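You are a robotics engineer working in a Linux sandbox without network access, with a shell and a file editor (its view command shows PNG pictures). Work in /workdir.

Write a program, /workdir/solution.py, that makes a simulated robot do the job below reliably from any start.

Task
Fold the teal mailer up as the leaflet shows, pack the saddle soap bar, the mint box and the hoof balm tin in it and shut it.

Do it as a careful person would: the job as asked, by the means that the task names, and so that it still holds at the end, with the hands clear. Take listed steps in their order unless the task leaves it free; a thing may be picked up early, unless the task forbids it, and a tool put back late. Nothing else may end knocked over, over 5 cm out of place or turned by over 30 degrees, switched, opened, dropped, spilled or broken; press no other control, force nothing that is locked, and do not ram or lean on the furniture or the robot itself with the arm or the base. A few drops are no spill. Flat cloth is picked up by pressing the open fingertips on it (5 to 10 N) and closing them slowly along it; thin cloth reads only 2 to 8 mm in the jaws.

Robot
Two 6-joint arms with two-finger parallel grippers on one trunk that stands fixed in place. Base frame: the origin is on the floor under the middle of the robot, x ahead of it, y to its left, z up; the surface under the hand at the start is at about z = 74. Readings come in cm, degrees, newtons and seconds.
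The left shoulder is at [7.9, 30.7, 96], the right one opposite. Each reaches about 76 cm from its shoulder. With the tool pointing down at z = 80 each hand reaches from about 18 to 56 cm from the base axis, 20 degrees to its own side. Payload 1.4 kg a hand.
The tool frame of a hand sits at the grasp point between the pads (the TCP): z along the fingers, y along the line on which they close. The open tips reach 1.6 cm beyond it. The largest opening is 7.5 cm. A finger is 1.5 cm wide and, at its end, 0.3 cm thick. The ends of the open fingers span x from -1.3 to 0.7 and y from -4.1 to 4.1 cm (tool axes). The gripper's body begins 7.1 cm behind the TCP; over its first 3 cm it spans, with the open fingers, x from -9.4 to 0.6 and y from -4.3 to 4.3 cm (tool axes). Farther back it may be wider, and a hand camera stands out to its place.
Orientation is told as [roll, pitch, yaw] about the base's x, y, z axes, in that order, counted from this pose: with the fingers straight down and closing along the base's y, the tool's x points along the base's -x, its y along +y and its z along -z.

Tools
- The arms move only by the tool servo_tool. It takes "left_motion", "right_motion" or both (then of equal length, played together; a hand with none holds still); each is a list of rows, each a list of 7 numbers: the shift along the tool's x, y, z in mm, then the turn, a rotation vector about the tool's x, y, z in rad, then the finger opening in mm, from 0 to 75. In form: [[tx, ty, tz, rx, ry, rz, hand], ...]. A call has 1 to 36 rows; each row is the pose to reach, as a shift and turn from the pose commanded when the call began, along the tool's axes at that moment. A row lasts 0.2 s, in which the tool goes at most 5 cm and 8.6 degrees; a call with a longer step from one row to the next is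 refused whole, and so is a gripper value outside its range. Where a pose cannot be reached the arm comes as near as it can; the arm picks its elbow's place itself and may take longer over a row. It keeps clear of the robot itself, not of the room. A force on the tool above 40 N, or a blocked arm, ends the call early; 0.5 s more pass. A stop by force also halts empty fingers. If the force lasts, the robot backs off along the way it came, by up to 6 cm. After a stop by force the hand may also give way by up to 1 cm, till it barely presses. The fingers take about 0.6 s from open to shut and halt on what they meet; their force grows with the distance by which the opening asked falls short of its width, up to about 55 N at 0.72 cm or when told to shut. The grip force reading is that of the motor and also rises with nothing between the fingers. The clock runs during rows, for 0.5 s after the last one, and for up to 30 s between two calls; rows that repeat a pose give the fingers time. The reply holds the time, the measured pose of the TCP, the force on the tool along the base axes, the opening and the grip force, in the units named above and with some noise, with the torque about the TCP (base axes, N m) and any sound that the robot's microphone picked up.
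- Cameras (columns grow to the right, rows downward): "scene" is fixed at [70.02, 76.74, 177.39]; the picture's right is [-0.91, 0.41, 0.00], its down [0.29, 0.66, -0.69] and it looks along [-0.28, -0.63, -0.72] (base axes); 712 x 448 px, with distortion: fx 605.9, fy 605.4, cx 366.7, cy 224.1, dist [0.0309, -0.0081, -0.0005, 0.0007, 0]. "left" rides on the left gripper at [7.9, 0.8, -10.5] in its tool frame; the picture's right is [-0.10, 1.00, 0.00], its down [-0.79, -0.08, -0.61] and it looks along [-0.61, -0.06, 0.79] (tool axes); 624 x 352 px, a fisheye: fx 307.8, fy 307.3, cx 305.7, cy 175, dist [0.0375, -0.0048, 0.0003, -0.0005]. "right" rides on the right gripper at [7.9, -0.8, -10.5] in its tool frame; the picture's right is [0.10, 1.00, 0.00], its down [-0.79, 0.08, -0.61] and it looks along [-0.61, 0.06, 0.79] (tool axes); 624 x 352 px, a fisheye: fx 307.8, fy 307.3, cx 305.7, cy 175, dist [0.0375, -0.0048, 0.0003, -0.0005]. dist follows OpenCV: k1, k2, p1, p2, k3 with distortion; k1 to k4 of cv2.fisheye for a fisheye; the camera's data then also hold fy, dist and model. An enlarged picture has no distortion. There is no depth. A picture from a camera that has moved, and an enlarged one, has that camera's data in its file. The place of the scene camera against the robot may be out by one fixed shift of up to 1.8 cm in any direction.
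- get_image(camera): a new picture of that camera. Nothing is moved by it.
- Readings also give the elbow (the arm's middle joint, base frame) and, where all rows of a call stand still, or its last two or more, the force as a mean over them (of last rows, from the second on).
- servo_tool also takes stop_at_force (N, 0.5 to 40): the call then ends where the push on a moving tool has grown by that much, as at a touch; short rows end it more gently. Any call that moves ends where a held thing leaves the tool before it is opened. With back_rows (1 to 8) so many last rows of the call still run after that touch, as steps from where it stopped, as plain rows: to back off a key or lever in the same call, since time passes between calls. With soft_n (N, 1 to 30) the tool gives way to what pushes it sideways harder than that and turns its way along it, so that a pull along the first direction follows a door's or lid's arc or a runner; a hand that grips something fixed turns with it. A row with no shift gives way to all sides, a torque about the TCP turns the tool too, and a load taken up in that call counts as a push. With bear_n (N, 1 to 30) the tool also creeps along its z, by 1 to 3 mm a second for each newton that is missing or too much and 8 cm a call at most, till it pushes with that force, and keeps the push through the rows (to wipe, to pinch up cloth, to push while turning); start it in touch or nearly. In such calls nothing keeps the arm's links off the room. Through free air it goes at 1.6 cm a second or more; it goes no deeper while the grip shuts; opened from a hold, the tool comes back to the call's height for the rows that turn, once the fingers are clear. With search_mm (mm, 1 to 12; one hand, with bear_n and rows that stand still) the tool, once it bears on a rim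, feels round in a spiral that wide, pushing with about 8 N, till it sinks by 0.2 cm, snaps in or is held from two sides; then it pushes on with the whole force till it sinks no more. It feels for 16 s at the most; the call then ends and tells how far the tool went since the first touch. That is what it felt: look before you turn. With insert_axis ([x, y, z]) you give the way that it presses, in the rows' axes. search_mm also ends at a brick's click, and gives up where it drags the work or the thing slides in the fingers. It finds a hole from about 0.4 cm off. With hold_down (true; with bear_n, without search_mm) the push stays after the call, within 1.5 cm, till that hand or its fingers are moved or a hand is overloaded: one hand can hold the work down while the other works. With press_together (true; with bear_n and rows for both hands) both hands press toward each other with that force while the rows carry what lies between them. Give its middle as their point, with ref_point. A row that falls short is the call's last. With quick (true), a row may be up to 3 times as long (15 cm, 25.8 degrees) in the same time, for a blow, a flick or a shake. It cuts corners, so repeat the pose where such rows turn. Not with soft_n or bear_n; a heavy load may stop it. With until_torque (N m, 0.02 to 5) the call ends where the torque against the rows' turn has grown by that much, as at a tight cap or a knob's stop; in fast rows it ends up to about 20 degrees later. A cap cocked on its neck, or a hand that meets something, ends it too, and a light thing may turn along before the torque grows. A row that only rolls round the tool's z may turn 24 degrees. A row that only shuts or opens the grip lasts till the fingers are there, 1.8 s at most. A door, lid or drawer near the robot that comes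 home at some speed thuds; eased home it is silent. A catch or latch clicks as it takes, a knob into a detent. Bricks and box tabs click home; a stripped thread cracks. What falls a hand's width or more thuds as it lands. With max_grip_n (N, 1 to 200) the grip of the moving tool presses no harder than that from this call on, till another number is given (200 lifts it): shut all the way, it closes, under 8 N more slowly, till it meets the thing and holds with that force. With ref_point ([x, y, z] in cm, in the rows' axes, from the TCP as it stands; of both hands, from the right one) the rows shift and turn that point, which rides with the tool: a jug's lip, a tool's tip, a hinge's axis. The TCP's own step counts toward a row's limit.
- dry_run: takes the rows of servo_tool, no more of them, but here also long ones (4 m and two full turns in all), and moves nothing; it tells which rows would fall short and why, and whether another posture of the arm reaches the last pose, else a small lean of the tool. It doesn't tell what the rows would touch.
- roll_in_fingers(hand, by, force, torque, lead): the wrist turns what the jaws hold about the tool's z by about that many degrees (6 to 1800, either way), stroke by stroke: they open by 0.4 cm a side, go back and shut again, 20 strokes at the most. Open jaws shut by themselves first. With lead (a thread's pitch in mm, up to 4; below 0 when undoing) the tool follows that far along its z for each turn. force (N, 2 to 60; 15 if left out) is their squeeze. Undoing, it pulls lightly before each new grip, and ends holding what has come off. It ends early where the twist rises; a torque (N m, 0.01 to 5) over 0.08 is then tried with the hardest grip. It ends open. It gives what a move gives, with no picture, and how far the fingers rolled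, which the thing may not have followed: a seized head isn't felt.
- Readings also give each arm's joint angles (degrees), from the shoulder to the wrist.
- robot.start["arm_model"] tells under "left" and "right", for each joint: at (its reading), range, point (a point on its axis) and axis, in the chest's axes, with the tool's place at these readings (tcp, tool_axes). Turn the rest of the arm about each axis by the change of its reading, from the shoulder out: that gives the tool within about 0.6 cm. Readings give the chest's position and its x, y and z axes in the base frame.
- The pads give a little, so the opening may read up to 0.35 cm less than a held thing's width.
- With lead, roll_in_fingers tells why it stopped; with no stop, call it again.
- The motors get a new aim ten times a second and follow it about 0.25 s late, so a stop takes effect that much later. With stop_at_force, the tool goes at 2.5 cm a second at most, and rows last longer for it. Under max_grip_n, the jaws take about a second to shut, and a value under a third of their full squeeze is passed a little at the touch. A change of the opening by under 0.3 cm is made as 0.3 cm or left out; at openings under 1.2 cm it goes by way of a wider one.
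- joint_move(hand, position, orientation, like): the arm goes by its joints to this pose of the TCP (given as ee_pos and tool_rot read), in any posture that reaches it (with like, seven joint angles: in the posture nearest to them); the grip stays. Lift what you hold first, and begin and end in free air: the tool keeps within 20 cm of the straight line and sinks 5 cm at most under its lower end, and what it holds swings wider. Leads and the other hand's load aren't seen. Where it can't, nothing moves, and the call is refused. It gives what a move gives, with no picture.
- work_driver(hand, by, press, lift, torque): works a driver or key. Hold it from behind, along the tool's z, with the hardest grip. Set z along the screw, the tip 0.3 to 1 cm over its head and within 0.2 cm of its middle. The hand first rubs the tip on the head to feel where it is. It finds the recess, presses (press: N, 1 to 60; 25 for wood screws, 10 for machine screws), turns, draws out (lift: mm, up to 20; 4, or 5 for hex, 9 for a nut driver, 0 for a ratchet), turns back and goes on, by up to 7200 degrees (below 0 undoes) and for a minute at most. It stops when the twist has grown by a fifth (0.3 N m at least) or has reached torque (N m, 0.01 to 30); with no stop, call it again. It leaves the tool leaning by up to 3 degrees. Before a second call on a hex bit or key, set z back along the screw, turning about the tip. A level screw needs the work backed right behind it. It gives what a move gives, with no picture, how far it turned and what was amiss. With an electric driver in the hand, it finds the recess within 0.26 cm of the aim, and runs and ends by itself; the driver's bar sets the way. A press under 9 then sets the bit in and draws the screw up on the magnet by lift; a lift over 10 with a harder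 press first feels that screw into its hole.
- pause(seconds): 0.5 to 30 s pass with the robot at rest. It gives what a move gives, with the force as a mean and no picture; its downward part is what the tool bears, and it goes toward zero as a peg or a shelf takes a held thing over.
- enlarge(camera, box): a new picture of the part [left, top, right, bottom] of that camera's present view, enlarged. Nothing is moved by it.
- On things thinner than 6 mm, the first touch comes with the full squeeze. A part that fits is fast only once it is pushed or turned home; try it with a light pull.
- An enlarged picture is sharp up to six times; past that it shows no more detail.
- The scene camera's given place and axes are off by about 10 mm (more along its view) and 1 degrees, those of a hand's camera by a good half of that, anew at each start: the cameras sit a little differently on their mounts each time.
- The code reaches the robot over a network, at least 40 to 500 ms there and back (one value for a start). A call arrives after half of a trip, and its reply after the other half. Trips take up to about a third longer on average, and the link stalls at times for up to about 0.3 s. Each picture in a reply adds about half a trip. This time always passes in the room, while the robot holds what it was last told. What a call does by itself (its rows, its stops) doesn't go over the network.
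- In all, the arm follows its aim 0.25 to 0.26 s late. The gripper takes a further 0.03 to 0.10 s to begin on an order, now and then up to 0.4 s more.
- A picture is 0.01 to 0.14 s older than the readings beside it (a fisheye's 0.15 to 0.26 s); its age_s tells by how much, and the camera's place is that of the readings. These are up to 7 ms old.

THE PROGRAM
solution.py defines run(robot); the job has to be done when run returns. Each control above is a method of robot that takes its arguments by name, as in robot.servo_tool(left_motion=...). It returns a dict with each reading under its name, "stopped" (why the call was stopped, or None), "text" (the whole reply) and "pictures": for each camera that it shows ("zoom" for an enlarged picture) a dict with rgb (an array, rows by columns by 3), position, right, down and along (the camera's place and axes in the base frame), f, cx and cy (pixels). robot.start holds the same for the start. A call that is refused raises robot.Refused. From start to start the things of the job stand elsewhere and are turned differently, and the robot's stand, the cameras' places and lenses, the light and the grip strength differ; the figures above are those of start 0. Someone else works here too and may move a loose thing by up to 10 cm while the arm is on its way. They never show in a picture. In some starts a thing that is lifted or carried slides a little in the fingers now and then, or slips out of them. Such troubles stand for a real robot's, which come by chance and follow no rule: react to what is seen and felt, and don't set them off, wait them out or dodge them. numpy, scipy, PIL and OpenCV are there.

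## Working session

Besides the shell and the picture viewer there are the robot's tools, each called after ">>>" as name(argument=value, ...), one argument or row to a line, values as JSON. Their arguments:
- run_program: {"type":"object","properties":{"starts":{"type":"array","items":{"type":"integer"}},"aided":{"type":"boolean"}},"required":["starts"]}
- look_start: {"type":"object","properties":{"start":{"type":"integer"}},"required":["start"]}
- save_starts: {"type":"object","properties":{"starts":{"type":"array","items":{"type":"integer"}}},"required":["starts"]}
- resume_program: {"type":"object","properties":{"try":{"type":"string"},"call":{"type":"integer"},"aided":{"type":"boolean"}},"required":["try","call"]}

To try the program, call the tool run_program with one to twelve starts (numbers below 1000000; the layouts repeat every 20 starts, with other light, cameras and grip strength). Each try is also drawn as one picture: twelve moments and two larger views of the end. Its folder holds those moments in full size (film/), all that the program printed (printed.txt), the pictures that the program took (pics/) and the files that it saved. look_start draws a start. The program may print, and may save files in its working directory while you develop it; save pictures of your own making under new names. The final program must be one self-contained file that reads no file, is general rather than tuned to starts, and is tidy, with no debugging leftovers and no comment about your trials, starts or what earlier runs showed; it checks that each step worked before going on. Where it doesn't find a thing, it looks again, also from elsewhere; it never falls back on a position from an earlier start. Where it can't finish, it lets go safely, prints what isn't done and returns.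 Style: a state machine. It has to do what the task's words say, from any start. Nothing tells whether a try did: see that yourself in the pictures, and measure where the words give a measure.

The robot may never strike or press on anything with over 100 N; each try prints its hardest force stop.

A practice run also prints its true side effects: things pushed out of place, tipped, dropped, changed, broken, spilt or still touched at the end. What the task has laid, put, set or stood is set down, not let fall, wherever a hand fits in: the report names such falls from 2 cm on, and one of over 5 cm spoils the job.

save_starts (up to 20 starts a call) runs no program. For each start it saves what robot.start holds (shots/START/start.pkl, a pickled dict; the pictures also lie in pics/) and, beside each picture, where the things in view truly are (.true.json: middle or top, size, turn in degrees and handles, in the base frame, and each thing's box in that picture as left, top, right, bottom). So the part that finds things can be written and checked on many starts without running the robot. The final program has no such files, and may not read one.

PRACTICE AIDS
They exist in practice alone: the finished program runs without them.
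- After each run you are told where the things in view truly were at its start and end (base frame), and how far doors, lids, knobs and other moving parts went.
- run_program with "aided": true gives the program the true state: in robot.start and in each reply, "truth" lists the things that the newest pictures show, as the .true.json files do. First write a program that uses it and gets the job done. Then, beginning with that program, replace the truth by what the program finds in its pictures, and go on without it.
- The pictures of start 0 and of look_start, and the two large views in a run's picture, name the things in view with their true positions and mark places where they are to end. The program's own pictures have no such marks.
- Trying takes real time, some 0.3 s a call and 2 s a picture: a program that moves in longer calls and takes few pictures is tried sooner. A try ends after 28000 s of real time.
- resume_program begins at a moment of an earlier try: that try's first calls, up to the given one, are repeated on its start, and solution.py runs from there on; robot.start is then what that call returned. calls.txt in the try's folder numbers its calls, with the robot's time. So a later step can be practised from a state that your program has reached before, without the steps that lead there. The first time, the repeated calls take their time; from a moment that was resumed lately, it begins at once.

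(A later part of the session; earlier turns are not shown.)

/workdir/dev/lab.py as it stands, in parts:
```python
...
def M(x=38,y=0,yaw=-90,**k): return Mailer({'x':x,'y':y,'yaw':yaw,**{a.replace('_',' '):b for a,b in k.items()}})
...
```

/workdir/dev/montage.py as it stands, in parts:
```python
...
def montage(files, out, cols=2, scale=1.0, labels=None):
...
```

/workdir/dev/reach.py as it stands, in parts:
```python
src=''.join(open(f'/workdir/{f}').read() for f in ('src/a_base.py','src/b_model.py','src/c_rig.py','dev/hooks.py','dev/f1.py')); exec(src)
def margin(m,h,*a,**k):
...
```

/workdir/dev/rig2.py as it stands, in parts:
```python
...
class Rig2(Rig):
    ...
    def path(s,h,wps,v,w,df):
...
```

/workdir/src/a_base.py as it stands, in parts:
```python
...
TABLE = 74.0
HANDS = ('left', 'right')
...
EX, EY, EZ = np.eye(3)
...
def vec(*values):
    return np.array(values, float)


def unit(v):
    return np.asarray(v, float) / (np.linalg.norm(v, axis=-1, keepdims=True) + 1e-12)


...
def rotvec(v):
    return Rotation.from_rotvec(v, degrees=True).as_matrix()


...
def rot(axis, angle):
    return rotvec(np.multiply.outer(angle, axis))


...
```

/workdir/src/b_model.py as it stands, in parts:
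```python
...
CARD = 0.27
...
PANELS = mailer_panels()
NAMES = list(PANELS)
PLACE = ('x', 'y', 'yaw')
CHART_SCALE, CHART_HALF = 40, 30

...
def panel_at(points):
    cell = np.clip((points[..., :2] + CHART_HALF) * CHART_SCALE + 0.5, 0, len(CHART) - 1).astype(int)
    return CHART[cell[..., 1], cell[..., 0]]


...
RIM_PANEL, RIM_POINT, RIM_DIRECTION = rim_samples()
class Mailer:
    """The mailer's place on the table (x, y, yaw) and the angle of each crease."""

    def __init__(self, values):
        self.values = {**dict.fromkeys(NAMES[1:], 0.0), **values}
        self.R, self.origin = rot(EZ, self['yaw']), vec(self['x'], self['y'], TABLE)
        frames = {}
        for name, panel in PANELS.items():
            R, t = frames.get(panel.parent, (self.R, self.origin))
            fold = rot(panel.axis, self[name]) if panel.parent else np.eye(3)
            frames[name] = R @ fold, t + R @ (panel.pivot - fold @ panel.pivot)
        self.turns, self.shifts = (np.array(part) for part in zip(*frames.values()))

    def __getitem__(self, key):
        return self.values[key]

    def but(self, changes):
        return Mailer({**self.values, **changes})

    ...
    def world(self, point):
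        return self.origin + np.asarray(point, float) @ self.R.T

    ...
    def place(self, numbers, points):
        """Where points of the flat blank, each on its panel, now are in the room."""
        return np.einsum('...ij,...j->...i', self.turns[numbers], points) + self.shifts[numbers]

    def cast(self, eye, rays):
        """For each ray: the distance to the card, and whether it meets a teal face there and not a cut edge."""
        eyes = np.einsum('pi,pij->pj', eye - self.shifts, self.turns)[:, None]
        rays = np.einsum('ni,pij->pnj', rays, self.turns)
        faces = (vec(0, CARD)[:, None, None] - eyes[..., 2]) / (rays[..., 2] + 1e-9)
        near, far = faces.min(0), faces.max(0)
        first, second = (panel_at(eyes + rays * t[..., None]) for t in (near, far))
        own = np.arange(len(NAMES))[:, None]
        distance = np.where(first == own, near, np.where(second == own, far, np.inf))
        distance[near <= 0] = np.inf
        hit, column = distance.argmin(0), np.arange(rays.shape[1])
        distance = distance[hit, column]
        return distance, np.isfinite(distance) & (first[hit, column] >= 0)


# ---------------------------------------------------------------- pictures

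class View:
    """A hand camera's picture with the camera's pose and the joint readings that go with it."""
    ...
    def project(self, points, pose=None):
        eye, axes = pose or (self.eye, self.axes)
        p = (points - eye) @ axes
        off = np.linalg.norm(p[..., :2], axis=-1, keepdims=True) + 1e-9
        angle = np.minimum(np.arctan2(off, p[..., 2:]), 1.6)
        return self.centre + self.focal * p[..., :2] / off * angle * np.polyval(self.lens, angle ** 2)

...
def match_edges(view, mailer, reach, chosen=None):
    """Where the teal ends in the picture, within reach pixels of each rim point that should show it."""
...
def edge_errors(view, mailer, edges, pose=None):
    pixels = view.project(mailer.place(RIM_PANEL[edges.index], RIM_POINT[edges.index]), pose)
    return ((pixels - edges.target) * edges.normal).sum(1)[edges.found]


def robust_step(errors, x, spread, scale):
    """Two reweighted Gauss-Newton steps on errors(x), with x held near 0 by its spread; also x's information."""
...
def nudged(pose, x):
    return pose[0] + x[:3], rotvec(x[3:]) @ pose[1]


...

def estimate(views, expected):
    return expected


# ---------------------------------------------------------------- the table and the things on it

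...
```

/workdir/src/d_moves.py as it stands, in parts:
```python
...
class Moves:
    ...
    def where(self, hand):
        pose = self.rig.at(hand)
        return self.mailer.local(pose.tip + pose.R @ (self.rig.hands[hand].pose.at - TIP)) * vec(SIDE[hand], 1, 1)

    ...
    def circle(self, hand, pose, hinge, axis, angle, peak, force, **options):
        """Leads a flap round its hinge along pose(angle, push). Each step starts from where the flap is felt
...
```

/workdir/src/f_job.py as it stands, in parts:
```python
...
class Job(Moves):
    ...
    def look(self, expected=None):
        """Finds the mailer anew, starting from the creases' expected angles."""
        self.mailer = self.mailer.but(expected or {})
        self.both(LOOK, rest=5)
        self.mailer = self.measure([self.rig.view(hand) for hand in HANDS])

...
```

```bash
cd /workdir && cat runs/079_start7/log.txt | cut -c1-260
```

```text
0 t0 survey
  cal 9 of 10 M(38.5,-1.0,-90)  off [ 0.19 -0.   -0.02]
  find soap (array([64.7, 21.2, 74.9]), -48.0, 0)
  find mint (array([52.5, 30.1, 74.8]), 78.0, 0)
  find balm (array([ 36.5, -51.7,  74.9]), 162.0, 0)
  places M(38.5,0.0,-90)  M(38.5,0.0,-90)  right
17 t28 calibrate
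  cal 18 of 18 M(38.1,-0.9,-90)  off [-0.2   0.14  0.17]
58 t109 crease
  true M(37.8,-0.4,-90) front~18 back~42 rw=17 tilt 0
89 t185 back_wall
  true M(37.9,-0.7,-91) front~18 back~87 lid~-38 lbe=-35 rbe=-35 rw=12 tilt 0
107 t235 front_wall
  true M(38.1,-0.8,-90) front~87 back~87 lid~-38 lfe=-17 lbe=-35 rfe=-17 rbe~-35 rw=12 tilt 0
120 t277 ears left
  true M(38.5,-0.8,-91) front~84 back~72 lid~-38 lfe=96 lbe=96 rfe=-17 rbe~-35 rw=12 tilt 0
141 t337 ears right
  true M(39.0,-0.8,-91) front~84 back~72 lid~-38 lfe=96 lbe=96 rfe=98 rbe=91 rw=12 tilt 0
162 t397 side right
   ! 185 stopped in row 8 (right hand): the held thing left the tool; the commanded pose is now the measured one ['stopped in row 8 (right hand): the held thing left the tool; the commanded pose is now the measured one']
   ! 187 None ['heard: click']
  true M(39.6,-0.2,-90) front~88 back~88 lid~-38 lfe=95 lbe=96 rfe=89 rbe=89 rw=12 ro=90 rt=80 ri=99 tilt 0
192 t476 side left
   ! 212 stopped in row 8 (left hand): the held thing left the tool; the commanded pose is now the measured one ['stopped in row 8 (left hand): the held thing left the tool; the commanded pose is now the measured one']
   ! 214 None ['heard: click']
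  true M(39.8,-0.7,-91) front~88 back~88 lid~-38 lfe=90 lbe~90 lo=90 lt=80 li=99 rfe=90 rbe=90 rw=12 ro=90 rt=80 ri=99 tilt 0
219 t549 pack saddle soap bar
  find soap (array([64.7, 21.2, 74.9]), -48.0, 0)
pack saddle soap bar - the saddle soap bar is not in the fingers
  true M(39.8,-0.7,-91) front~88 back~88 lid~-38 lfe=90 lbe=90 lo=90 lt=80 li=99 rfe=90 rbe~90 rw=12 ro=90 rt=80 ri=99 tilt 0
229 t574 pack saddle soap bar
  find soap (array([57.8, 22.3, 74.9]), -50.0, 0)
  find soap (array([57.8, 22.3, 74.9]), -50.0, 0)
  find soap (array([39.9,  3.6, 82.3]), -1.0, 0)
  find soap (array([39.7,  3.9, 75.2]), -4.0, 0)
  true M(39.5,-0.1,-94) front~88 back~88 lid~-38 lfe=90 lbe~90 lo=90 lt=81 li=98 rfe=90 rbe=90 rw=12 ro=90 rt=80 ri=99 tilt 0
250 t616 pack mint box
  find mint (array([52.5, 30.1, 74.8]), 78.0, 0)
  find mint (array([39.5, -4.2, 82.9]), -5.0, 1)
  find mint (array([39.5, -4.3, 75.1]), -4.0, 0)
  true M(39.5,-0.2,-94) front~88 back~88 lid~-38 lfe=90 lbe~90 lo=90 lt=81 li=98 rfe=90 rbe=90 rw=12 ro=90 rt=80 ri=99 tilt 0
268 t658 pack hoof balm tin
  find balm (array([ 36.5, -51.7,  74.9]), 162.0, 0)
  find balm (array([39.4, -0.9, 83. ]), -77.0, 2)
  find balm (array([39.4, -0.9, 75.2]), -78.0, 0)
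  true M(39.4,-0.3,-94) front~88 back~88 lid~-38 lfe=90 lbe~90 lo=90 lt=81 li=98 rfe=90 rbe=90 rw=12 ro=90 rt=80 ri=99 tilt 0
291 t712 flaps
  true M(40.0,-0.7,-94) front~88 back~88 lid~-8 tuck~80 lfe=89 lbe~90 lw=94 lo=90 lt=81 li=98 rfe=90 rbe=90 rw=51 ro=90 rt=80 ri=99 tilt 0
340 t845 flaps
  true M(40.5,-1.4,-94) front~88 back~88 lid~-8 tuck~80 lfe=90 lbe~90 lw=100 lo=90 lt=81 li=98 rfe=90 rbe=90 rw=19 ro=90 rt=80 ri=99 tilt 0
379 t949 shift
  true M(39.0,-0.3,-91) front~88 back~88 lid~-8 tuck~80 lfe=90 lbe~90 lw=100 lo=90 lt=81 li=98 rfe=90 rbe=90 rw=19 ro=90 rt=80 ri=99 tilt 0
390 t969 flaps
  true M(39.5,-1.0,-91) front~88 back~88 lid~-8 tuck~80 lfe=90 lbe~90 lw=103 lo=90 lt=81 li=98 rfe=90 rbe=90 rw=19 ro=90 rt=81 ri=99 tilt 0
430 t1069 flaps
  true M(40.2,-1.6,-91) front~88 back~88 lid~-8 tuck~80 lfe=90 lbe~90 lw=103 lo=90 lt=81 li=98 rfe=90 rbe=90 rw=19 ro=90 rt=81 ri=99 tilt 0
470 t1169 shift
  true M(39.1,-0.4,-91) front~88 back~88 lid~-8 tuck~80 lfe=90 lbe~90 lw=103 lo=90 lt=81 li=98 rfe=90 rbe=90 rw=19 ro=90 rt=81 ri=99 tilt 0
Not done: flaps and what follows it.
end 481 t1189
```

```bash
cd /workdir && cat runs/079_start2/log.txt | cut -c1-300
```

```text
0 t0 survey
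  cal 8 of 10 M(35.3,9.0,-88)  off [ 1.09 -0.24 -0.05]
  find soap (array([41.1, 51. , 74.9]), 147.0, 0)
  find mint (array([48.9, 35.1, 74.8]), 125.0, 0)
  find balm (array([ 42.7, -18.8,  74.9]), -44.0, 0)
  places M(36.5,0.0,-90)  M(38.5,0.0,-90)  right
17 t24 park hoof balm tin
  find balm (array([ 42.7, -18.8,  74.9]), -44.0, 0)
  find balm (array([ 50.5, -29.5,  74.9]), -60.0, 0)
30 t48 shift
  true M(37.1,2.2,-90)  tilt 0
38 t65 shift
  true M(36.9,1.1,-90)  tilt 0
46 t78 calibrate
  cal 18 of 18 M(36.5,1.1,-91)  off [ 0.71 -0.16 -0.57]
87 t147 crease
  true M(36.3,1.4,-92) front~18 back~42 rw=12 tilt 0
117 t217 shift
  true M(38.4,0.3,-91) front~18 back~42 rw=12 tilt 0
125 t231 back_wall
  true M(38.4,0.0,-91) front~18 back~87 lid~-38 lbe~-34 rbe=-39 rw=10 tilt 0
143 t278 front_wall
  true M(38.5,0.0,-91) front~87 back~87 lid~-38 lfe=-22 lbe~-34 rfe=-22 rbe=-39 rw=10 tilt 0
156 t316 ears left
  true M(39.2,0.0,-92) front~84 back~72 lid~-38 lfe=99 lbe~93 rfe=-22 rbe=-39 rw=10 tilt 0
177 t371 ears right
  true M(39.7,0.0,-91) front~84 back~72 lid~-38 lfe=99 lbe~93 rfe=95 rbe=99 rw=10 tilt 0
198 t427 side right
   ! 221 stopped in row 8 (right hand): the held thing left the tool; the commanded pose is now the measured one ['stopped in row 8 (right hand): the held thing left the tool; the commanded pose is now the measured one']
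   ! 223 None ['heard: click']
  true M(40.5,0.5,-91) front~88 back~88 lid~-38 lfe=98 lbe=-39 rfe=90 rbe=90 rw=10 ro=90 rt=80 ri=99 tilt 0
228 t501 ears left
   ! 239 stopped in row 1 (right hand): the force on the tool passed its limit at 171 N (the readings are from after the stop); the commanded pose is now the measured one []
ears left - stopped in row 1 (right hand): the force on the tool passed its limit at 171 N (the readings are from after the stop); the commanded pose is now the measured one
  true M(46.4,9.5,-78) front=88 back=89 lid=-45 lfe=100 lbe=-38 lw=-8 rfe=89 rbe~90 rw~10 ro~90 rt=86 ri~99 tilt 0
244 t539 shift
  true M(38.9,-0.3,-91) front~88 back~89 lid~-45 lfe=100 lbe~-38 lw=-8 rfe=89 rbe=89 rw=9 ro=90 rt=86 ri=94 tilt 0
255 t561 ears left
  true M(41.6,7.3,-79) front=88 back=89 lid=-46 lfe=98 lbe=-41 lw=-18 rfe=90 rbe~89 rw~9 ro~90 rt=93 ri~94 tilt 0
271 t601 shift
  true M(38.6,-0.3,-91) front~88 back~89 lid~-46 lfe=98 lbe~-41 lw=-18 rfe=90 rbe=90 rw=9 ro=90 rt=93 ri=86 tilt 0
282 t622 ears left
  true M(41.1,7.5,-78) front=88 back=89 lid=-46 lfe=92 lbe=-41 lw=-18 rfe=90 rbe~90 rw~9 ro~90 rt=94 ri~86 tilt 0
298 t662 shift
  true M(38.6,-0.4,-91) front~88 back~89 lid~-46 lfe=92 lbe~-41 lw=-18 rfe=89 rbe=90 rw=9 ro=90 rt=94 ri=85 tilt 0
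Not done: ears left and what follows it.
end 309 t683
```

```bash
cd /workdir && ls runs/079_start2 runs/079_start2/pics | head -150 | tr '\n' ' '; sed -n 226,246p runs/079_start2/calls.txt | cut -c1-200
```

```text
runs/079_start2: calls.txt ck_017.pkl ck_030.pkl ck_038.pkl ck_046.pkl ck_087.pkl ck_117.pkl ck_125.pkl ck_143.pkl ck_156.pkl ck_177.pkl ck_198.pkl ck_228.pkl ck_244.pkl ck_255.pkl ck_271.pkl ck_282.pkl ck_298.pkl ck_309.pkl film film.png log.txt pics printed.txt rec_015_cal.pkl rec_016_findh.pkl rec_016_findm.pkl rec_016_finds.pkl rec_020_findh.pkl rec_028_findh.pkl rec_037_look.pkl rec_045_look.pkl rec_085_cal.pkl rec_116_look.pkl rec_124_look.pkl rec_142_look.pkl rec_155_look.pkl rec_176_look.pkl rec_197_look.pkl rec_227_look.pkl rec_243_look.pkl rec_254_look.pkl rec_270_look.pkl rec_281_look.pkl rec_297_look.pkl rec_308_look.pkl solution.py  runs/079_start2/pics: 000_left.json 000_left.png 000_right.json 000_right.png 000_scene.json 000_scene.png 002_left.json 002_left.png 003_right.json 003_right.png 006_left.json 006_left.png 007_right.json 007_right.png 009_left.json 009_left.png 010_right.json 010_right.png 013_left.json 013_left.png 014_right.json 014_right.png 016_left.json 016_left.png 017_right.json 017_right.png 020_zoom.json 020_zoom.png 024_right.json 024_right.png 034_right.json 034_right.png 037_zoom.json 037_zoom.png 046_left.json 046_left.png 047_right.json 047_right.png 048_zoom.json 048_zoom.png 056_left.json 056_left.png 057_right.json 057_right.png 058_zoom.json 058_zoom.png 062_left.json 062_left.png 064_left.json 064_left.png 067_left.json 067_left.png 069_left.json 069_left.png 072_left.json 072_left.png 074_left.json 074_left.png 077_left.json 077_left.png 079_left.json 079_left.png 082_left.json 082_left.png 085_right.json 085_right.png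 088_right.json 088_right.png 090_right.json 090_right.png 093_right.json 093_right.png 095_right.json 095_right.png 098_right.json 098_right.png 100_right.json 100_right.png 102_right.json 102_right.png 105_right.json 105_right.png 108_zoom.json 108_zoom.png 143_left.json 143_left.png 144_right.json 144_right.png 145_zoom.json 145_zoom.png 152_left.json 152_left.png 153_right.json 153_right.png 154_zoom.json 154_zoom.png 173_left.json 173_left.png 174_right.json 174_right.png 226 500.9 s get_image
227 501.1 s get_image
228 501.2 s enlarge
229 504.4 s servo_tool
230 506.4 s servo_tool
231 509.2 s servo_tool
232 510.8 s servo_tool
233 513.1 s servo_tool
234 515.0 s servo_tool
235 516.8 s servo_tool
236 523.2 s servo_tool
237 527.3 s pause
238 531.1 s servo_tool
239 531.8 s servo_tool
240 534.2 s servo_tool
241 539.0 s servo_tool
242 539.1 s get_image
243 539.2 s get_image
244 539.3 s enlarge
245 541.6 s servo_tool
246 544.4 s servo_tool
```

View /workdir/runs/079_start2/film.png

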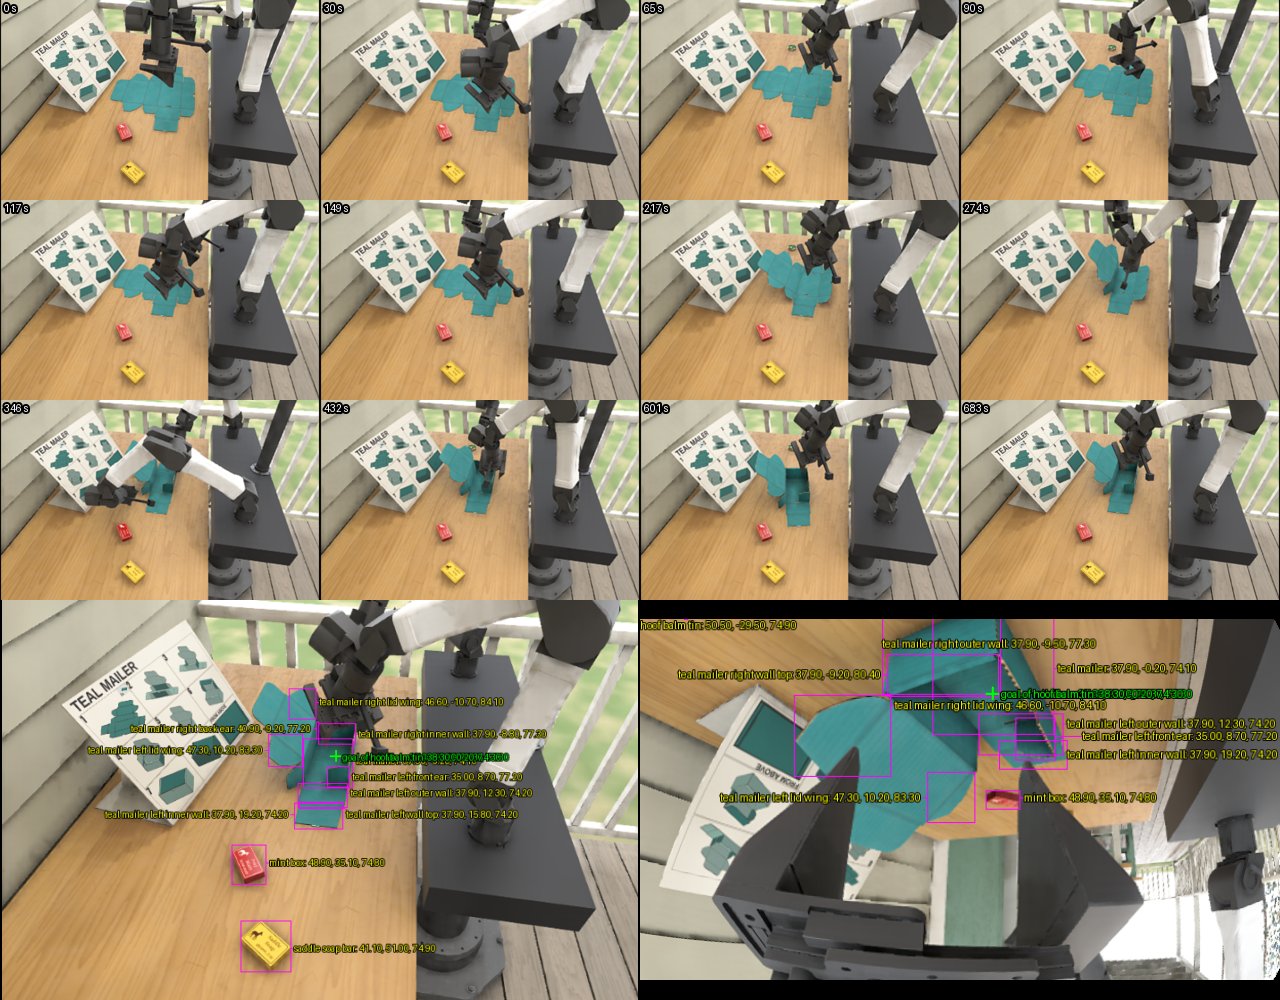

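```bash
cd /workdir
cat > dev/recs.py <<'E'
exec(open('/workdir/dev/lab.py').read())
import pickle,sys,os,time
sys.path.insert(0,'/workdir/dev'); from montage import montage
SHORT={'front wall':'front','back wall':'back','lid':'lid','tuck flap':'tuck'}
for _h in HANDS: SHORT.update({f'{_h} front ear':f'{_h} front ear',f'{_h} back ear':f'{_h} back ear',f'{_h} lid wing':f'{_h} wing',f'{_h} outer wall':f'{_h} outer',f'{_h} wall top':f'{_h} top',f'{_h} inner wall':f'{_h} inner'})
def abbr(n): return ''.join(w[0] for w in n.split()) if ' ' in n else n
def brief(m): return f"M({m['x']:.1f},{m['y']:.1f},{m['yaw']:.0f}) "+' '.join(f"{abbr(k)}={m[k]:.0f}" for k in NAMES[1:] if abs(m[k])>2.5)
def load(f):
    r=pickle.load(open(f,'rb')); V=[]
    for v in r['views']:
        p=dict(v['picture']); p['rgb']=cv2.imdecode(p['rgb'],1); V.append(View(v['hand'],p,v['q'],v['lead'],v['pose']))
    r['views']=V; t=r['truth']; r['true']={}
    if 'teal mailer' in t:
        m=t['teal mailer']; r['true']={'x':m['centre'][0],'y':m['centre'][1],'yaw':m['yaw'],**{SHORT[n[12:]]:t[n]['now'] for n in r['seen'] if n[12:] in SHORT and 'now' in t[n]}}
    return r
def draw(v,m,z=1.3):
    im=cv2.resize(v.rgb[...,::-1],None,fx=z,fy=z,interpolation=cv2.INTER_CUBIC)
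    if m is None: return im
    P=m.place(RIM_PANEL,RIM_POINT); px=v.project(P); d,_=m.cast(v.eye,unit(P-v.eye)); vis=d>np.linalg.norm(P-v.eye,axis=1)-.5
    for p in px[vis]: cv2.circle(im,tuple(int(c) for c in (p+.5)*z),1,(0,0,255),-1)
    return im
E
python3 - <<'E'
exec(open('/workdir/dev/recs.py').read())
ims=[];L=[]
for f in ['079_start2/rec_155_look','079_start2/rec_176_look','079_start2/rec_227_look','079_start7/rec_339_look']:
    r=load(f'/workdir/runs/{f}.pkl'); m=Mailer({**r['mailer'],**r['true']})
    ims+=[draw(v,m,1.2) for v in r['views']]; L+=[f]*2
montage(ims,'/workdir/view/a.png',2,1,L)
E
```

```text
(no output)
```

View /workdir/view/a.png

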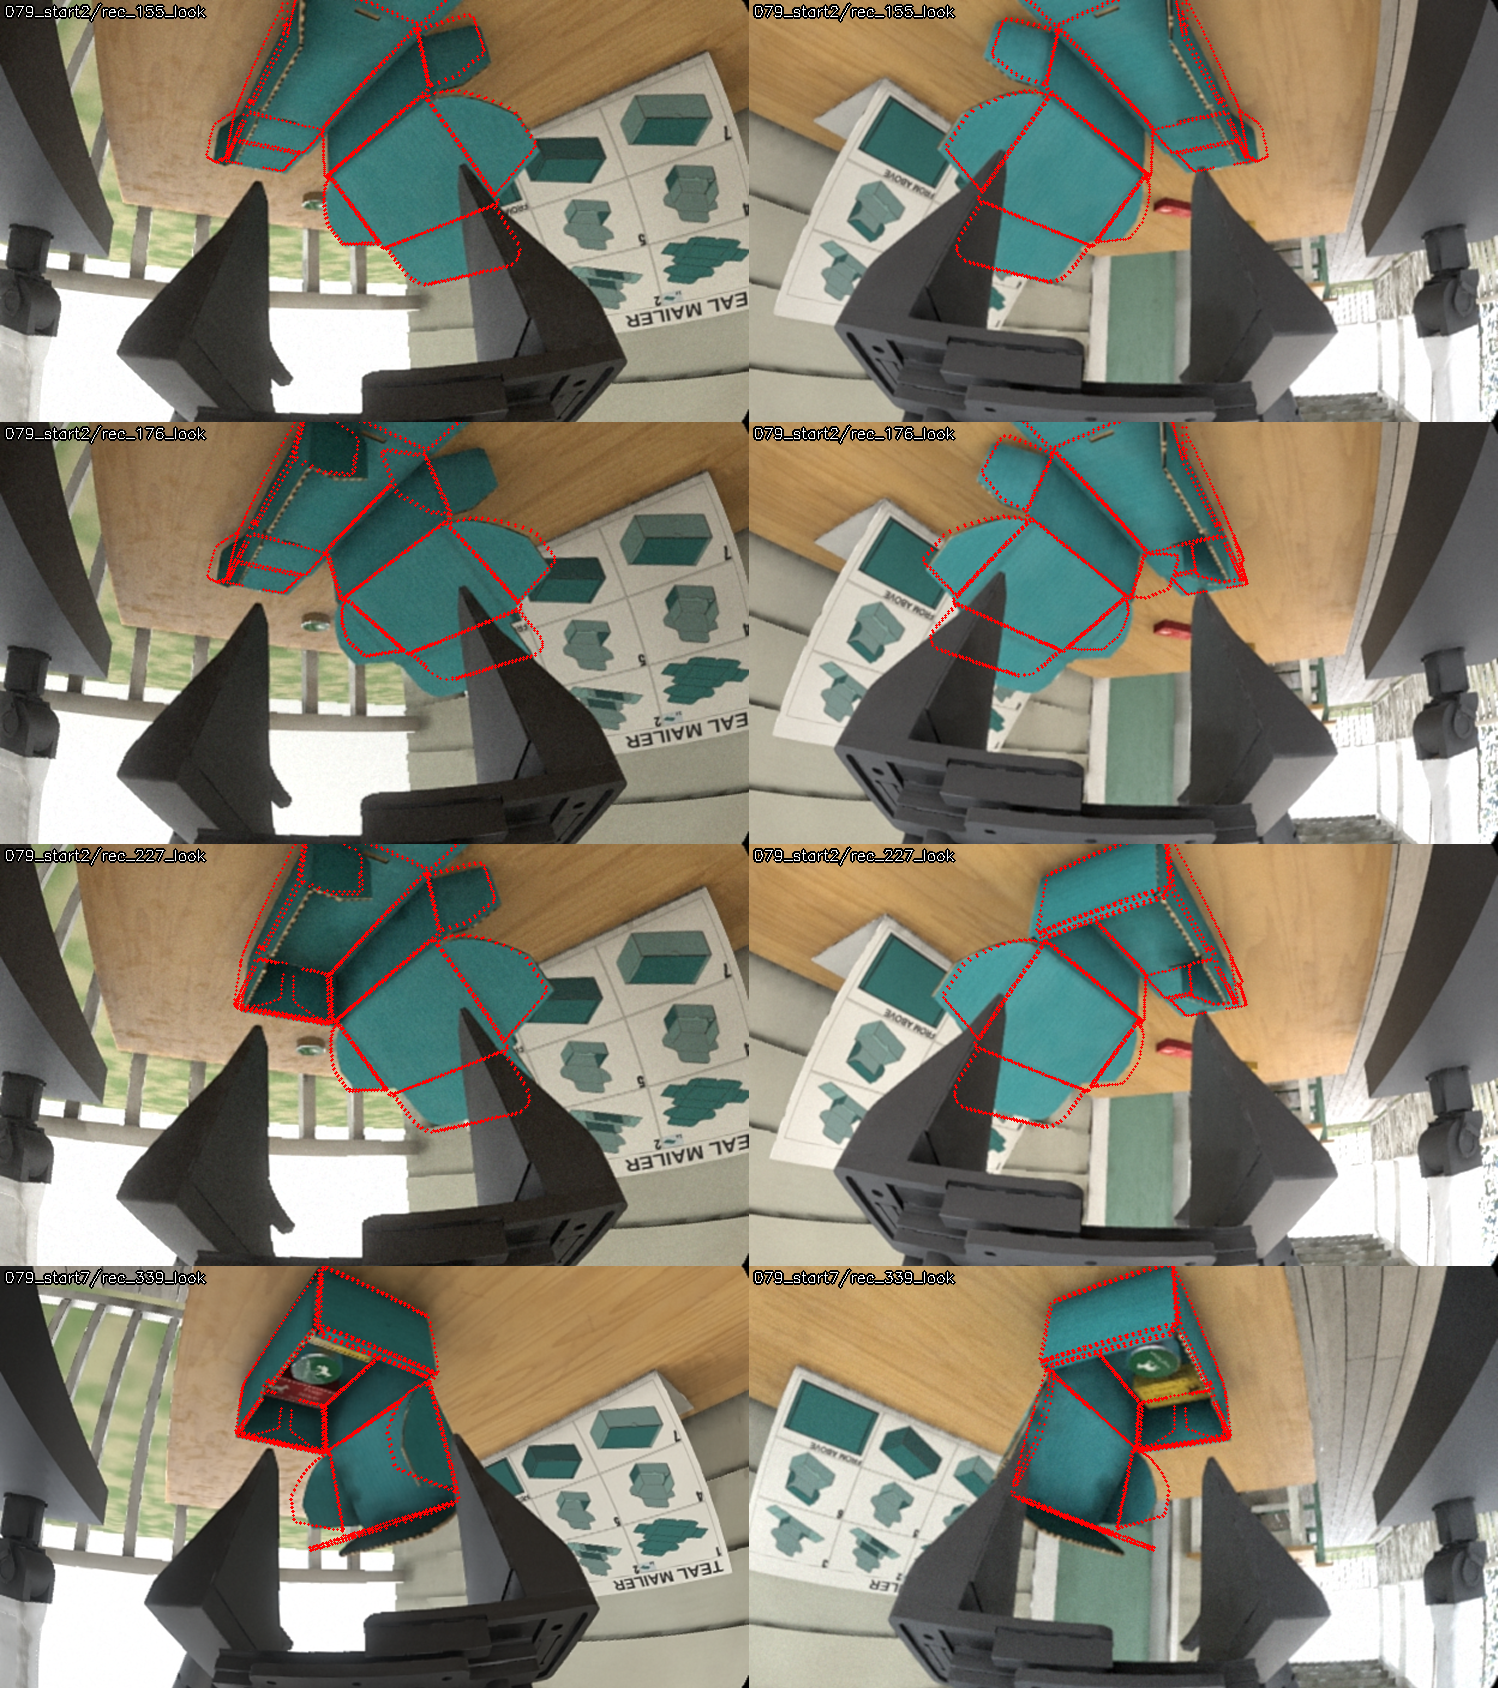

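```bash
cd /workdir && python3 - <<'E'
p='src/b_model.py'; s=open(p).read()
# faster frames, per-panel casting
a=s.index("    def __init__(self, values):"); b=s.index("    def __getitem__")
s=s[:a]+'''    def __init__(self, values):
        self.values = {**dict.fromkeys(CREASES, 0.0), **values}
        self.R, self.origin = rot(EZ, self['yaw']), vec(self['x'], self['y'], TABLE)
        frames = {'base': (self.R, self.origin)}
        for name, fold in zip(CREASES, rotvec([PANELS[name].axis * self[name] for name in CREASES])):
            (R, t), pivot = frames[PANELS[name].parent], PANELS[name].pivot
            frames[name] = R @ fold, t + R @ (pivot - fold @ pivot)
        self.turns, self.shifts = (np.array(part) for part in zip(*frames.values()))

'''+s[b:]
s=s.replace("PLACE = ('x', 'y', 'yaw')\n","PLACE, CREASES = ['x', 'y', 'yaw'], NAMES[1:]\n")
a=s.index("    def cast(self, eye, rays):"); b=s.index("# ---------------------------------------------------------------- pictures")
s=s[:a]+'''    def cast(self, eye, rays, memory=None):
        """For each ray: the distance to the card, and whether it meets a teal face there and not a cut edge.
        memory keeps each panel's last result for the same rays."""
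        memory = {} if memory is None else memory
        distance, teal = np.full(len(rays), np.inf), np.zeros(len(rays), bool)
        for number, (turn, shift) in enumerate(zip(self.turns, self.shifts)):
            key = turn.tobytes() + shift.tobytes()
            if memory.get(number, [None])[0] != key:
                memory[number] = key, *meet_panel(number, (eye - shift) @ turn, rays @ turn)
            _, index, reach, face = memory[number]
            nearer = reach < distance[index]
            distance[index[nearer]], teal[index[nearer]] = reach[nearer], face[nearer]
        return distance, teal


def meet_panel(number, eye, rays):
    """The rays, in the flat blank's frame, that meet this panel: their numbers, distances, and which meet its face."""
    faces = (vec(0, CARD)[:, None] - eye[2]) / (rays[:, 2] + 1e-9)
    near, far = faces.min(0), faces.max(0)
    first, second = (panel_at(eye[:2] + rays[:, :2] * reach[:, None]) for reach in (near, far))
    index = np.flatnonzero(((first == number) | (second == number)) & (near > 0))
    return index, np.where(first == number, near, far)[index], first[index] >= 0


'''+s[b:]
a=s.index("def estimate(views, expected):"); b=s.index("# ---------------------------------------------------------------- the table and the things on it")
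s=s[:a]+'''class Evidence:
    """Rays through a picture, each weighted by how well a teal face would explain its pixels."""

    def __init__(self, view, centre):
        typical = np.percentile(np.r_[view.teal[view.teal > 0.25], 0.5], 70)
        teal = np.clip(view.teal / typical, 0, 1)
        smooth, free = cv2.GaussianBlur(teal, (0, 0), 2.5), view.hidden < 0.5
        grid = np.zeros_like(free)
        grid[3::6, 3::6] = True
        rim = (np.abs(teal - smooth) > 0.12) & (smooth > 0.15) & (np.indices(teal.shape).sum(0) % 3 == 0)
        weight = 36 * grid * np.clip(4 * teal - 2.2, -1, 0.7) + 15 * rim * (teal - smooth)
        rows, columns = np.nonzero((grid | rim) & free)
        rays = view.rays(np.c_[columns, rows])
        near = np.linalg.norm(np.cross(centre - view.eye, rays), axis=1) < 27
        self.eye, self.rays, self.weight, self.memory = view.eye, rays[near], weight[rows, columns][near], {}

    def score(self, mailer):
        return self.weight[mailer.cast(self.eye, self.rays, self.memory)[1]].sum()


RANGES = {'front': (0, 120), 'back': (0, 120), 'lid': (-70, 95), 'tuck': (-20, 120), 'ear': (-70, 130),
          'wing': (-40, 130), 'outer': (0, 92), 'top': (0, 100), 'inner': (0, 110)}
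SIDE_STATES = [(0, 0, 0), (15, 0, 5), (45, 5, 10), (45, 20, 60), (60, 40, 80), (75, 60, 100), (90, 84, 96)]


def alternatives(mailer):
    """Sets of changes to the creases, of which the pictures may prefer one each."""
    for name in CREASES:
        angles = np.arange(*RANGES[name.split()[-1]], 6.0)
        yield [{name: angle} for angle in angles]
        if name == 'back':
            yield [{'back': angle, 'lid': mailer['back'] + mailer['lid'] - angle} for angle in angles]
    for hand in HANDS:
        yield [{f'{hand} {part}': angle for part, angle in zip(('outer', 'top', 'inner'), state)} for state in SIDE_STATES]


def fit_edges(views, mailer, reaches):
    """Fits the mailer, and a little each camera, to the edges in the pictures."""
    keys = PLACE + CREASES
    spread = np.r_[2, 2, 5, np.full(len(CREASES), 5), np.tile(vec(0.1, 0.1, 0.1, 0.25, 0.25, 0.25), len(views))]

    def moved(x):
        return mailer.but({key: mailer[key] + change for key, change in zip(keys, x)})

    def errors(x):
        shape, nudges = moved(x), x[len(keys):].reshape(-1, 6)
        return np.concatenate([edge_errors(view, shape, found, nudged((view.eye, view.axes), nudge))
                               for view, found, nudge in zip(views, edges, nudges)])

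    x = np.zeros(len(spread))
    for reach in reaches:
        edges = [match_edges(view, moved(x), reach) for view in views]
        x = robust_step(errors, x, spread, max(reach / 4, 0.6))[0]
    return moved(x), (np.abs(errors(x)) < 1.5).sum() / max(sum(len(found.index) for found in edges), 150)


def estimate(views, expected):
    """The mailer as the pictures show it, and the share of its edges that they bear out.
    Creases that can't be seen stay as expected."""
    evidence = [Evidence(view, expected.world(vec(0, 4, 4))) for view in views]

    def merit(mailer):
        surprise = np.minimum([abs(mailer[name] - expected[name]) for name in CREASES], 30).sum()
        sunk = np.maximum(TABLE - 0.4 - mailer.place(RIM_PANEL[::20], RIM_POINT[::20])[:, 2], 0).sum()
        return sum(part.score(mailer) for part in evidence) - 5 * surprise - 100 * sunk

    def best(mailer, changes):
        return max([mailer] + [mailer.but(change) for change in changes], key=merit)

    mailer = expected
    for sizes, reaches in (((4, 2, 1, 0.5), (8, 5)), ((0.5,), (6, 4)), ((), (4, 3, 2))):
        for size in sizes:
            before = None
            while mailer is not before:
                before, mailer = mailer, best(mailer, [{key: mailer[key] + sign * size * (3 if key == 'yaw' else 1)}
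                                                       for key in PLACE for sign in (-1, 1)])
        for number in range(len(CREASES) + 3):
            mailer = best(mailer, list(alternatives(mailer))[number])
        mailer, agreement = fit_edges(views, mailer, reaches)
    return mailer, agreement


'''+s[b:]
open(p,'w').write(s)
E
cat > dev/est.py <<'E'
exec(open('/workdir/dev/recs.py').read())
def job(f):
    r=load(f); e=Mailer(r['mailer']); t0=time.time(); m,a=estimate(r['views'],e); T=r['true']
    err=np.array([m[k]-T[k]-r['off'][k] for k in PLACE]) if T else ''
    return f"{f.split('runs/')[1][:-9]} {'-'.join(r['state'])[:10]} {time.time()-t0:.0f}s a{a:.2f} {err} {brief(m).split(') ')[1]} |"+' '.join(f'{abbr(k)}{m[k]-T[k]:+.0f}' for k in CREASES if k in T and abs(m[k]-T[k])>3.5),[draw(v,m,1.2) for v in r['views']]
if __name__=='__main__':
    from multiprocessing import Pool
    F=[f for a in sys.argv[1:] for f in sorted(glob.glob(f'/workdir/runs/{a}_look.pkl'))]; R=Pool(2).map(job,F,1)
    for t,_ in R: print(t)
    montage([i for _,I in R[:4] for i in I],'/workdir/view/a.png',2,1,[t[:20] for t,I in R[:4] for i in I])
E
export OMP_NUM_THREADS=1 OPENBLAS_NUM_THREADS=1; python3 dev/est.py '079_start2/rec_*' '079_start7/rec_*'
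```

```text
079_start2/rec_037 shift 3s a0.87 [-0.18  0.13 -0.41]  |
079_start2/rec_045 shift 3s a0.85 [-0.13  0.09 -0.68] lt=3 li=-3 |
079_start2/rec_116 crease 3s a0.90 [ 0.06 -0.    0.49] front=19 back=36 lfe=4 rw=12 |
079_start2/rec_124 shift 3s a0.92 [ 0.05 -0.03  0.76] front=19 back=35 lfe=3 rw=12 |
079_start2/rec_142 back_wall 3s a0.91 [ 0.07 -0.06 -0.18] front=19 back=89 lid=-39 lfe=4 lbe=-42 rbe=-42 rw=11 |
079_start2/rec_155 front_wall 3s a0.90 [ 0.22 -0.02 -0.02] front=88 back=89 lid=-40 lfe=-22 lbe=-41 rfe=-22 rbe=-40 rw=10 ri=3 |
079_start2/rec_176 ears-left 3s a0.88 [ 0.15 -0.02  0.75] front=88 back=84 lid=-41 lfe=100 lbe=-42 rfe=-22 rbe=-41 rw=10 ri=3 |
079_start2/rec_197 ears-right 3s a0.85 [ 0.19  0.02 -0.02] front=89 back=80 lid=-42 lfe=102 lbe=-43 rfe=101 rbe=102 rw=9 |rfe+6
079_start2/rec_227 side-right 4s a0.89 [0.14 0.11 0.67] front=89 back=89 lid=-44 lfe=102 lbe=-39 rfe=90 rbe=90 rw=9 ro=91 rt=90 ri=90 |lfe+4 rt+10 ri-9
079_start2/rec_243 ears-left 4s a0.88 [ 0.18  0.15 -0.05] front=87 back=90 lid=-47 lfe=98 lbe=-37 lw=-9 lo=-3 rfe=89 rbe=90 rw=11 ro=90 rt=78 ri=99 |rt-8
079_start2/rec_254 shift 3s a0.85 [0.09 0.11 0.46] front=88 back=90 lid=-46 lfe=104 lbe=-39 lw=-9 rfe=89 rbe=90 rw=9 ro=91 rt=90 ri=99 |lfe+4 rt+4 ri+5
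079_start2/rec_270 ears-left 4s a0.91 [0.14 0.2  0.22] front=87 back=91 lid=-48 lfe=100 lbe=-41 lw=-19 rfe=92 rbe=89 rw=9 ro=90 rt=86 ri=94 |rt-7
079_start2/rec_281 shift 3s a0.86 [0.07 0.16 0.61] front=89 back=90 lid=-47 lfe=102 lbe=-42 lw=-18 rfe=90 rbe=89 rw=9 ro=91 rt=93 ri=93 |lfe+5 ri+7
079_start2/rec_297 ears-left 4s a0.92 [ 0.09  0.11 -0.17] front=87 back=91 lid=-48 lfe=98 lbe=-41 lw=-19 rfe=89 rbe=90 rw=9 ro=90 rt=93 ri=86 |lfe+6
079_start2/rec_308 shift 3s a0.89 [0.13 0.14 0.28] front=89 back=90 lid=-47 lfe=96 lbe=-42 lw=-18 rfe=90 rbe=90 rw=9 ro=91 rt=94 ri=86 |lfe+4
079_start7/rec_088 crease 3s a0.95 [ 0.12 -0.06 -0.14] front=19 back=35 lfe=3 rw=17 |
079_start7/rec_106 back_wall 3s a0.95 [ 0.17 -0.04  0.5 ] front=19 back=87 lid=-38 lfe=3 lbe=-37 rfe=3 rbe=-38 rw=13 |
079_start7/rec_119 front_wall 3s a0.95 [0.26 0.02 0.3 ] front=87 back=88 lid=-39 lfe=-17 lbe=-38 rfe=-16 rbe=-37 rw=13 |
079_start7/rec_140 ears-left 3s a0.90 [ 0.23 -0.05  0.93] front=88 back=80 lid=-41 lfe=101 lbe=99 lw=-3 rfe=-17 rbe=-37 rw=12 |lfe+5
079_start7/rec_161 ears-right 3s a0.88 [ 0.16 -0.06  0.38] front=88 back=67 lid=-42 lfe=99 lbe=98 lw=-3 rfe=108 rbe=93 rw=11 |lfe+4 rfe+10
079_start7/rec_191 side-right 4s a0.87 [ 0.2  -0.01  0.01] front=88 back=89 lid=-43 lfe=99 lbe=101 rfe=90 rbe=90 rw=11 ro=91 rt=90 ri=90 |lfe+4 lbe+6 rt+10 ri-9
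079_start7/rec_218 side-left 3s a0.86 [ 0.23 -0.02  0.14] front=89 back=90 lid=-44 lfe=90 lbe=90 lo=93 lt=84 li=90 rfe=89 rbe=89 rw=11 ro=93 rt=80 ri=99 |lt+4 li-9 ro+4
079_start7/rec_228 pack-saddl 3s a0.88 [ 0.24 -0.01  0.14] front=89 back=90 lid=-44 lfe=90 lbe=90 lo=93 lt=80 li=99 rfe=90 rbe=90 rw=11 ro=93 rt=84 ri=90 |rt+4 ri-9
079_start7/rec_249 pack-saddl 3s a0.85 [ 0.12 -0.04  0.06] front=89 back=90 lid=-44 lfe=91 lbe=90 lw=-4 lo=94 lt=78 li=30 rfe=89 rbe=90 rw=11 ro=93 rt=80 ri=99 |lo+4 li-68
079_start7/rec_267 pack-mint  3s a0.75 [ 0.18 -0.06  0.17] front=89 back=90 lid=-47 lfe=90 lbe=90 lw=-3 lo=93 lt=80 li=30 rfe=89 rbe=90 rw=11 ro=93 rt=81 ri=31 |li-69 ri-68
079_start7/rec_290 pack-hoof  3s a0.84 [ 0.15 -0.05 -0.08] front=89 back=90 lid=-47 lfe=91 lbe=90 lw=-3 lo=93 lt=81 li=98 rfe=89 rbe=90 rw=11 ro=93 rt=81 ri=99 |lo+4
079_start7/rec_339 flaps 4s a0.73 [ 0.23 -0.07  0.44] front=88 back=86 lid=-18 tuck=79 lfe=90 lbe=89 lw=93 lo=93 lt=78 li=96 rfe=90 rbe=89 rw=89 ro=94 rt=78 ri=96 |lo+4 rw+38 ro+4
079_start7/rec_378 flaps 4s a0.78 [ 0.2  -0.07  0.17] front=88 back=91 lid=-26 tuck=82 lfe=90 lbe=92 lw=101 lo=92 lt=84 li=18 rfe=90 rbe=90 rw=19 ro=93 rt=78 ri=99 |li-80 ro+4
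079_start7/rec_389 shift 3s a0.73 [ 0.27 -0.11  0.66] front=88 back=89 lid=-22 tuck=81 lfe=90 lbe=89 lw=100 lo=92 lt=83 li=19 rfe=90 rbe=89 rw=18 ro=93 rt=79 ri=25 |li-80 ri-74
079_start7/rec_429 flaps 4s a0.79 [ 0.26 -0.1  -0.18] front=89 back=89 lid=-21 tuck=81 lfe=90 lbe=89 lw=104 lo=92 lt=78 li=96 rfe=90 rbe=89 rw=18 ro=93 rt=81 ri=99 |
079_start7/rec_469 flaps 4s a0.82 [ 0.22 -0.16 -0.17] front=88 back=90 lid=-21 tuck=81 lfe=90 lbe=89 lw=104 lo=92 lt=81 li=98 rfe=90 rbe=89 rw=19 ro=93 rt=81 ri=99 |
079_start7/rec_480 shift 3s a0.81 [ 0.29 -0.1  -0.08] front=88 back=90 lid=-23 tuck=82 lfe=90 lbe=90 lw=105 lo=92 lt=81 li=98 rfe=90 rbe=90 rw=19 ro=93 rt=81 ri=99 |
```

```bash
cd /workdir && export OMP_NUM_THREADS=1 OPENBLAS_NUM_THREADS=1; python3 - <<'E'
exec(open('/workdir/dev/recs.py').read())
r=load('/workdir/runs/079_start7/rec_339_look.pkl'); e=Mailer(r['mailer']); m,a=estimate(r['views'],e)
ims=[draw(v,k,3)[150:850,450:1350] for k in (m,m.but({'right wing':51})) for v in r['views']]
montage(ims,'/workdir/view/a.png',2,.8)
ev=[Evidence(v,e.world(vec(0,4,4))) for v in r['views']]
for a in range(20,110,10): print(a,[round(p.score(m.but({'right wing':a}))-p.score(m)) for p in ev])
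E
```

```text
20 [-271, -1915]
30 [-151, -1159]
40 [107, -259]
50 [96, 103]
60 [23, -7]
70 [26, -164]
80 [143, -63]
90 [-66, 50]
100 [-236, -52]
```

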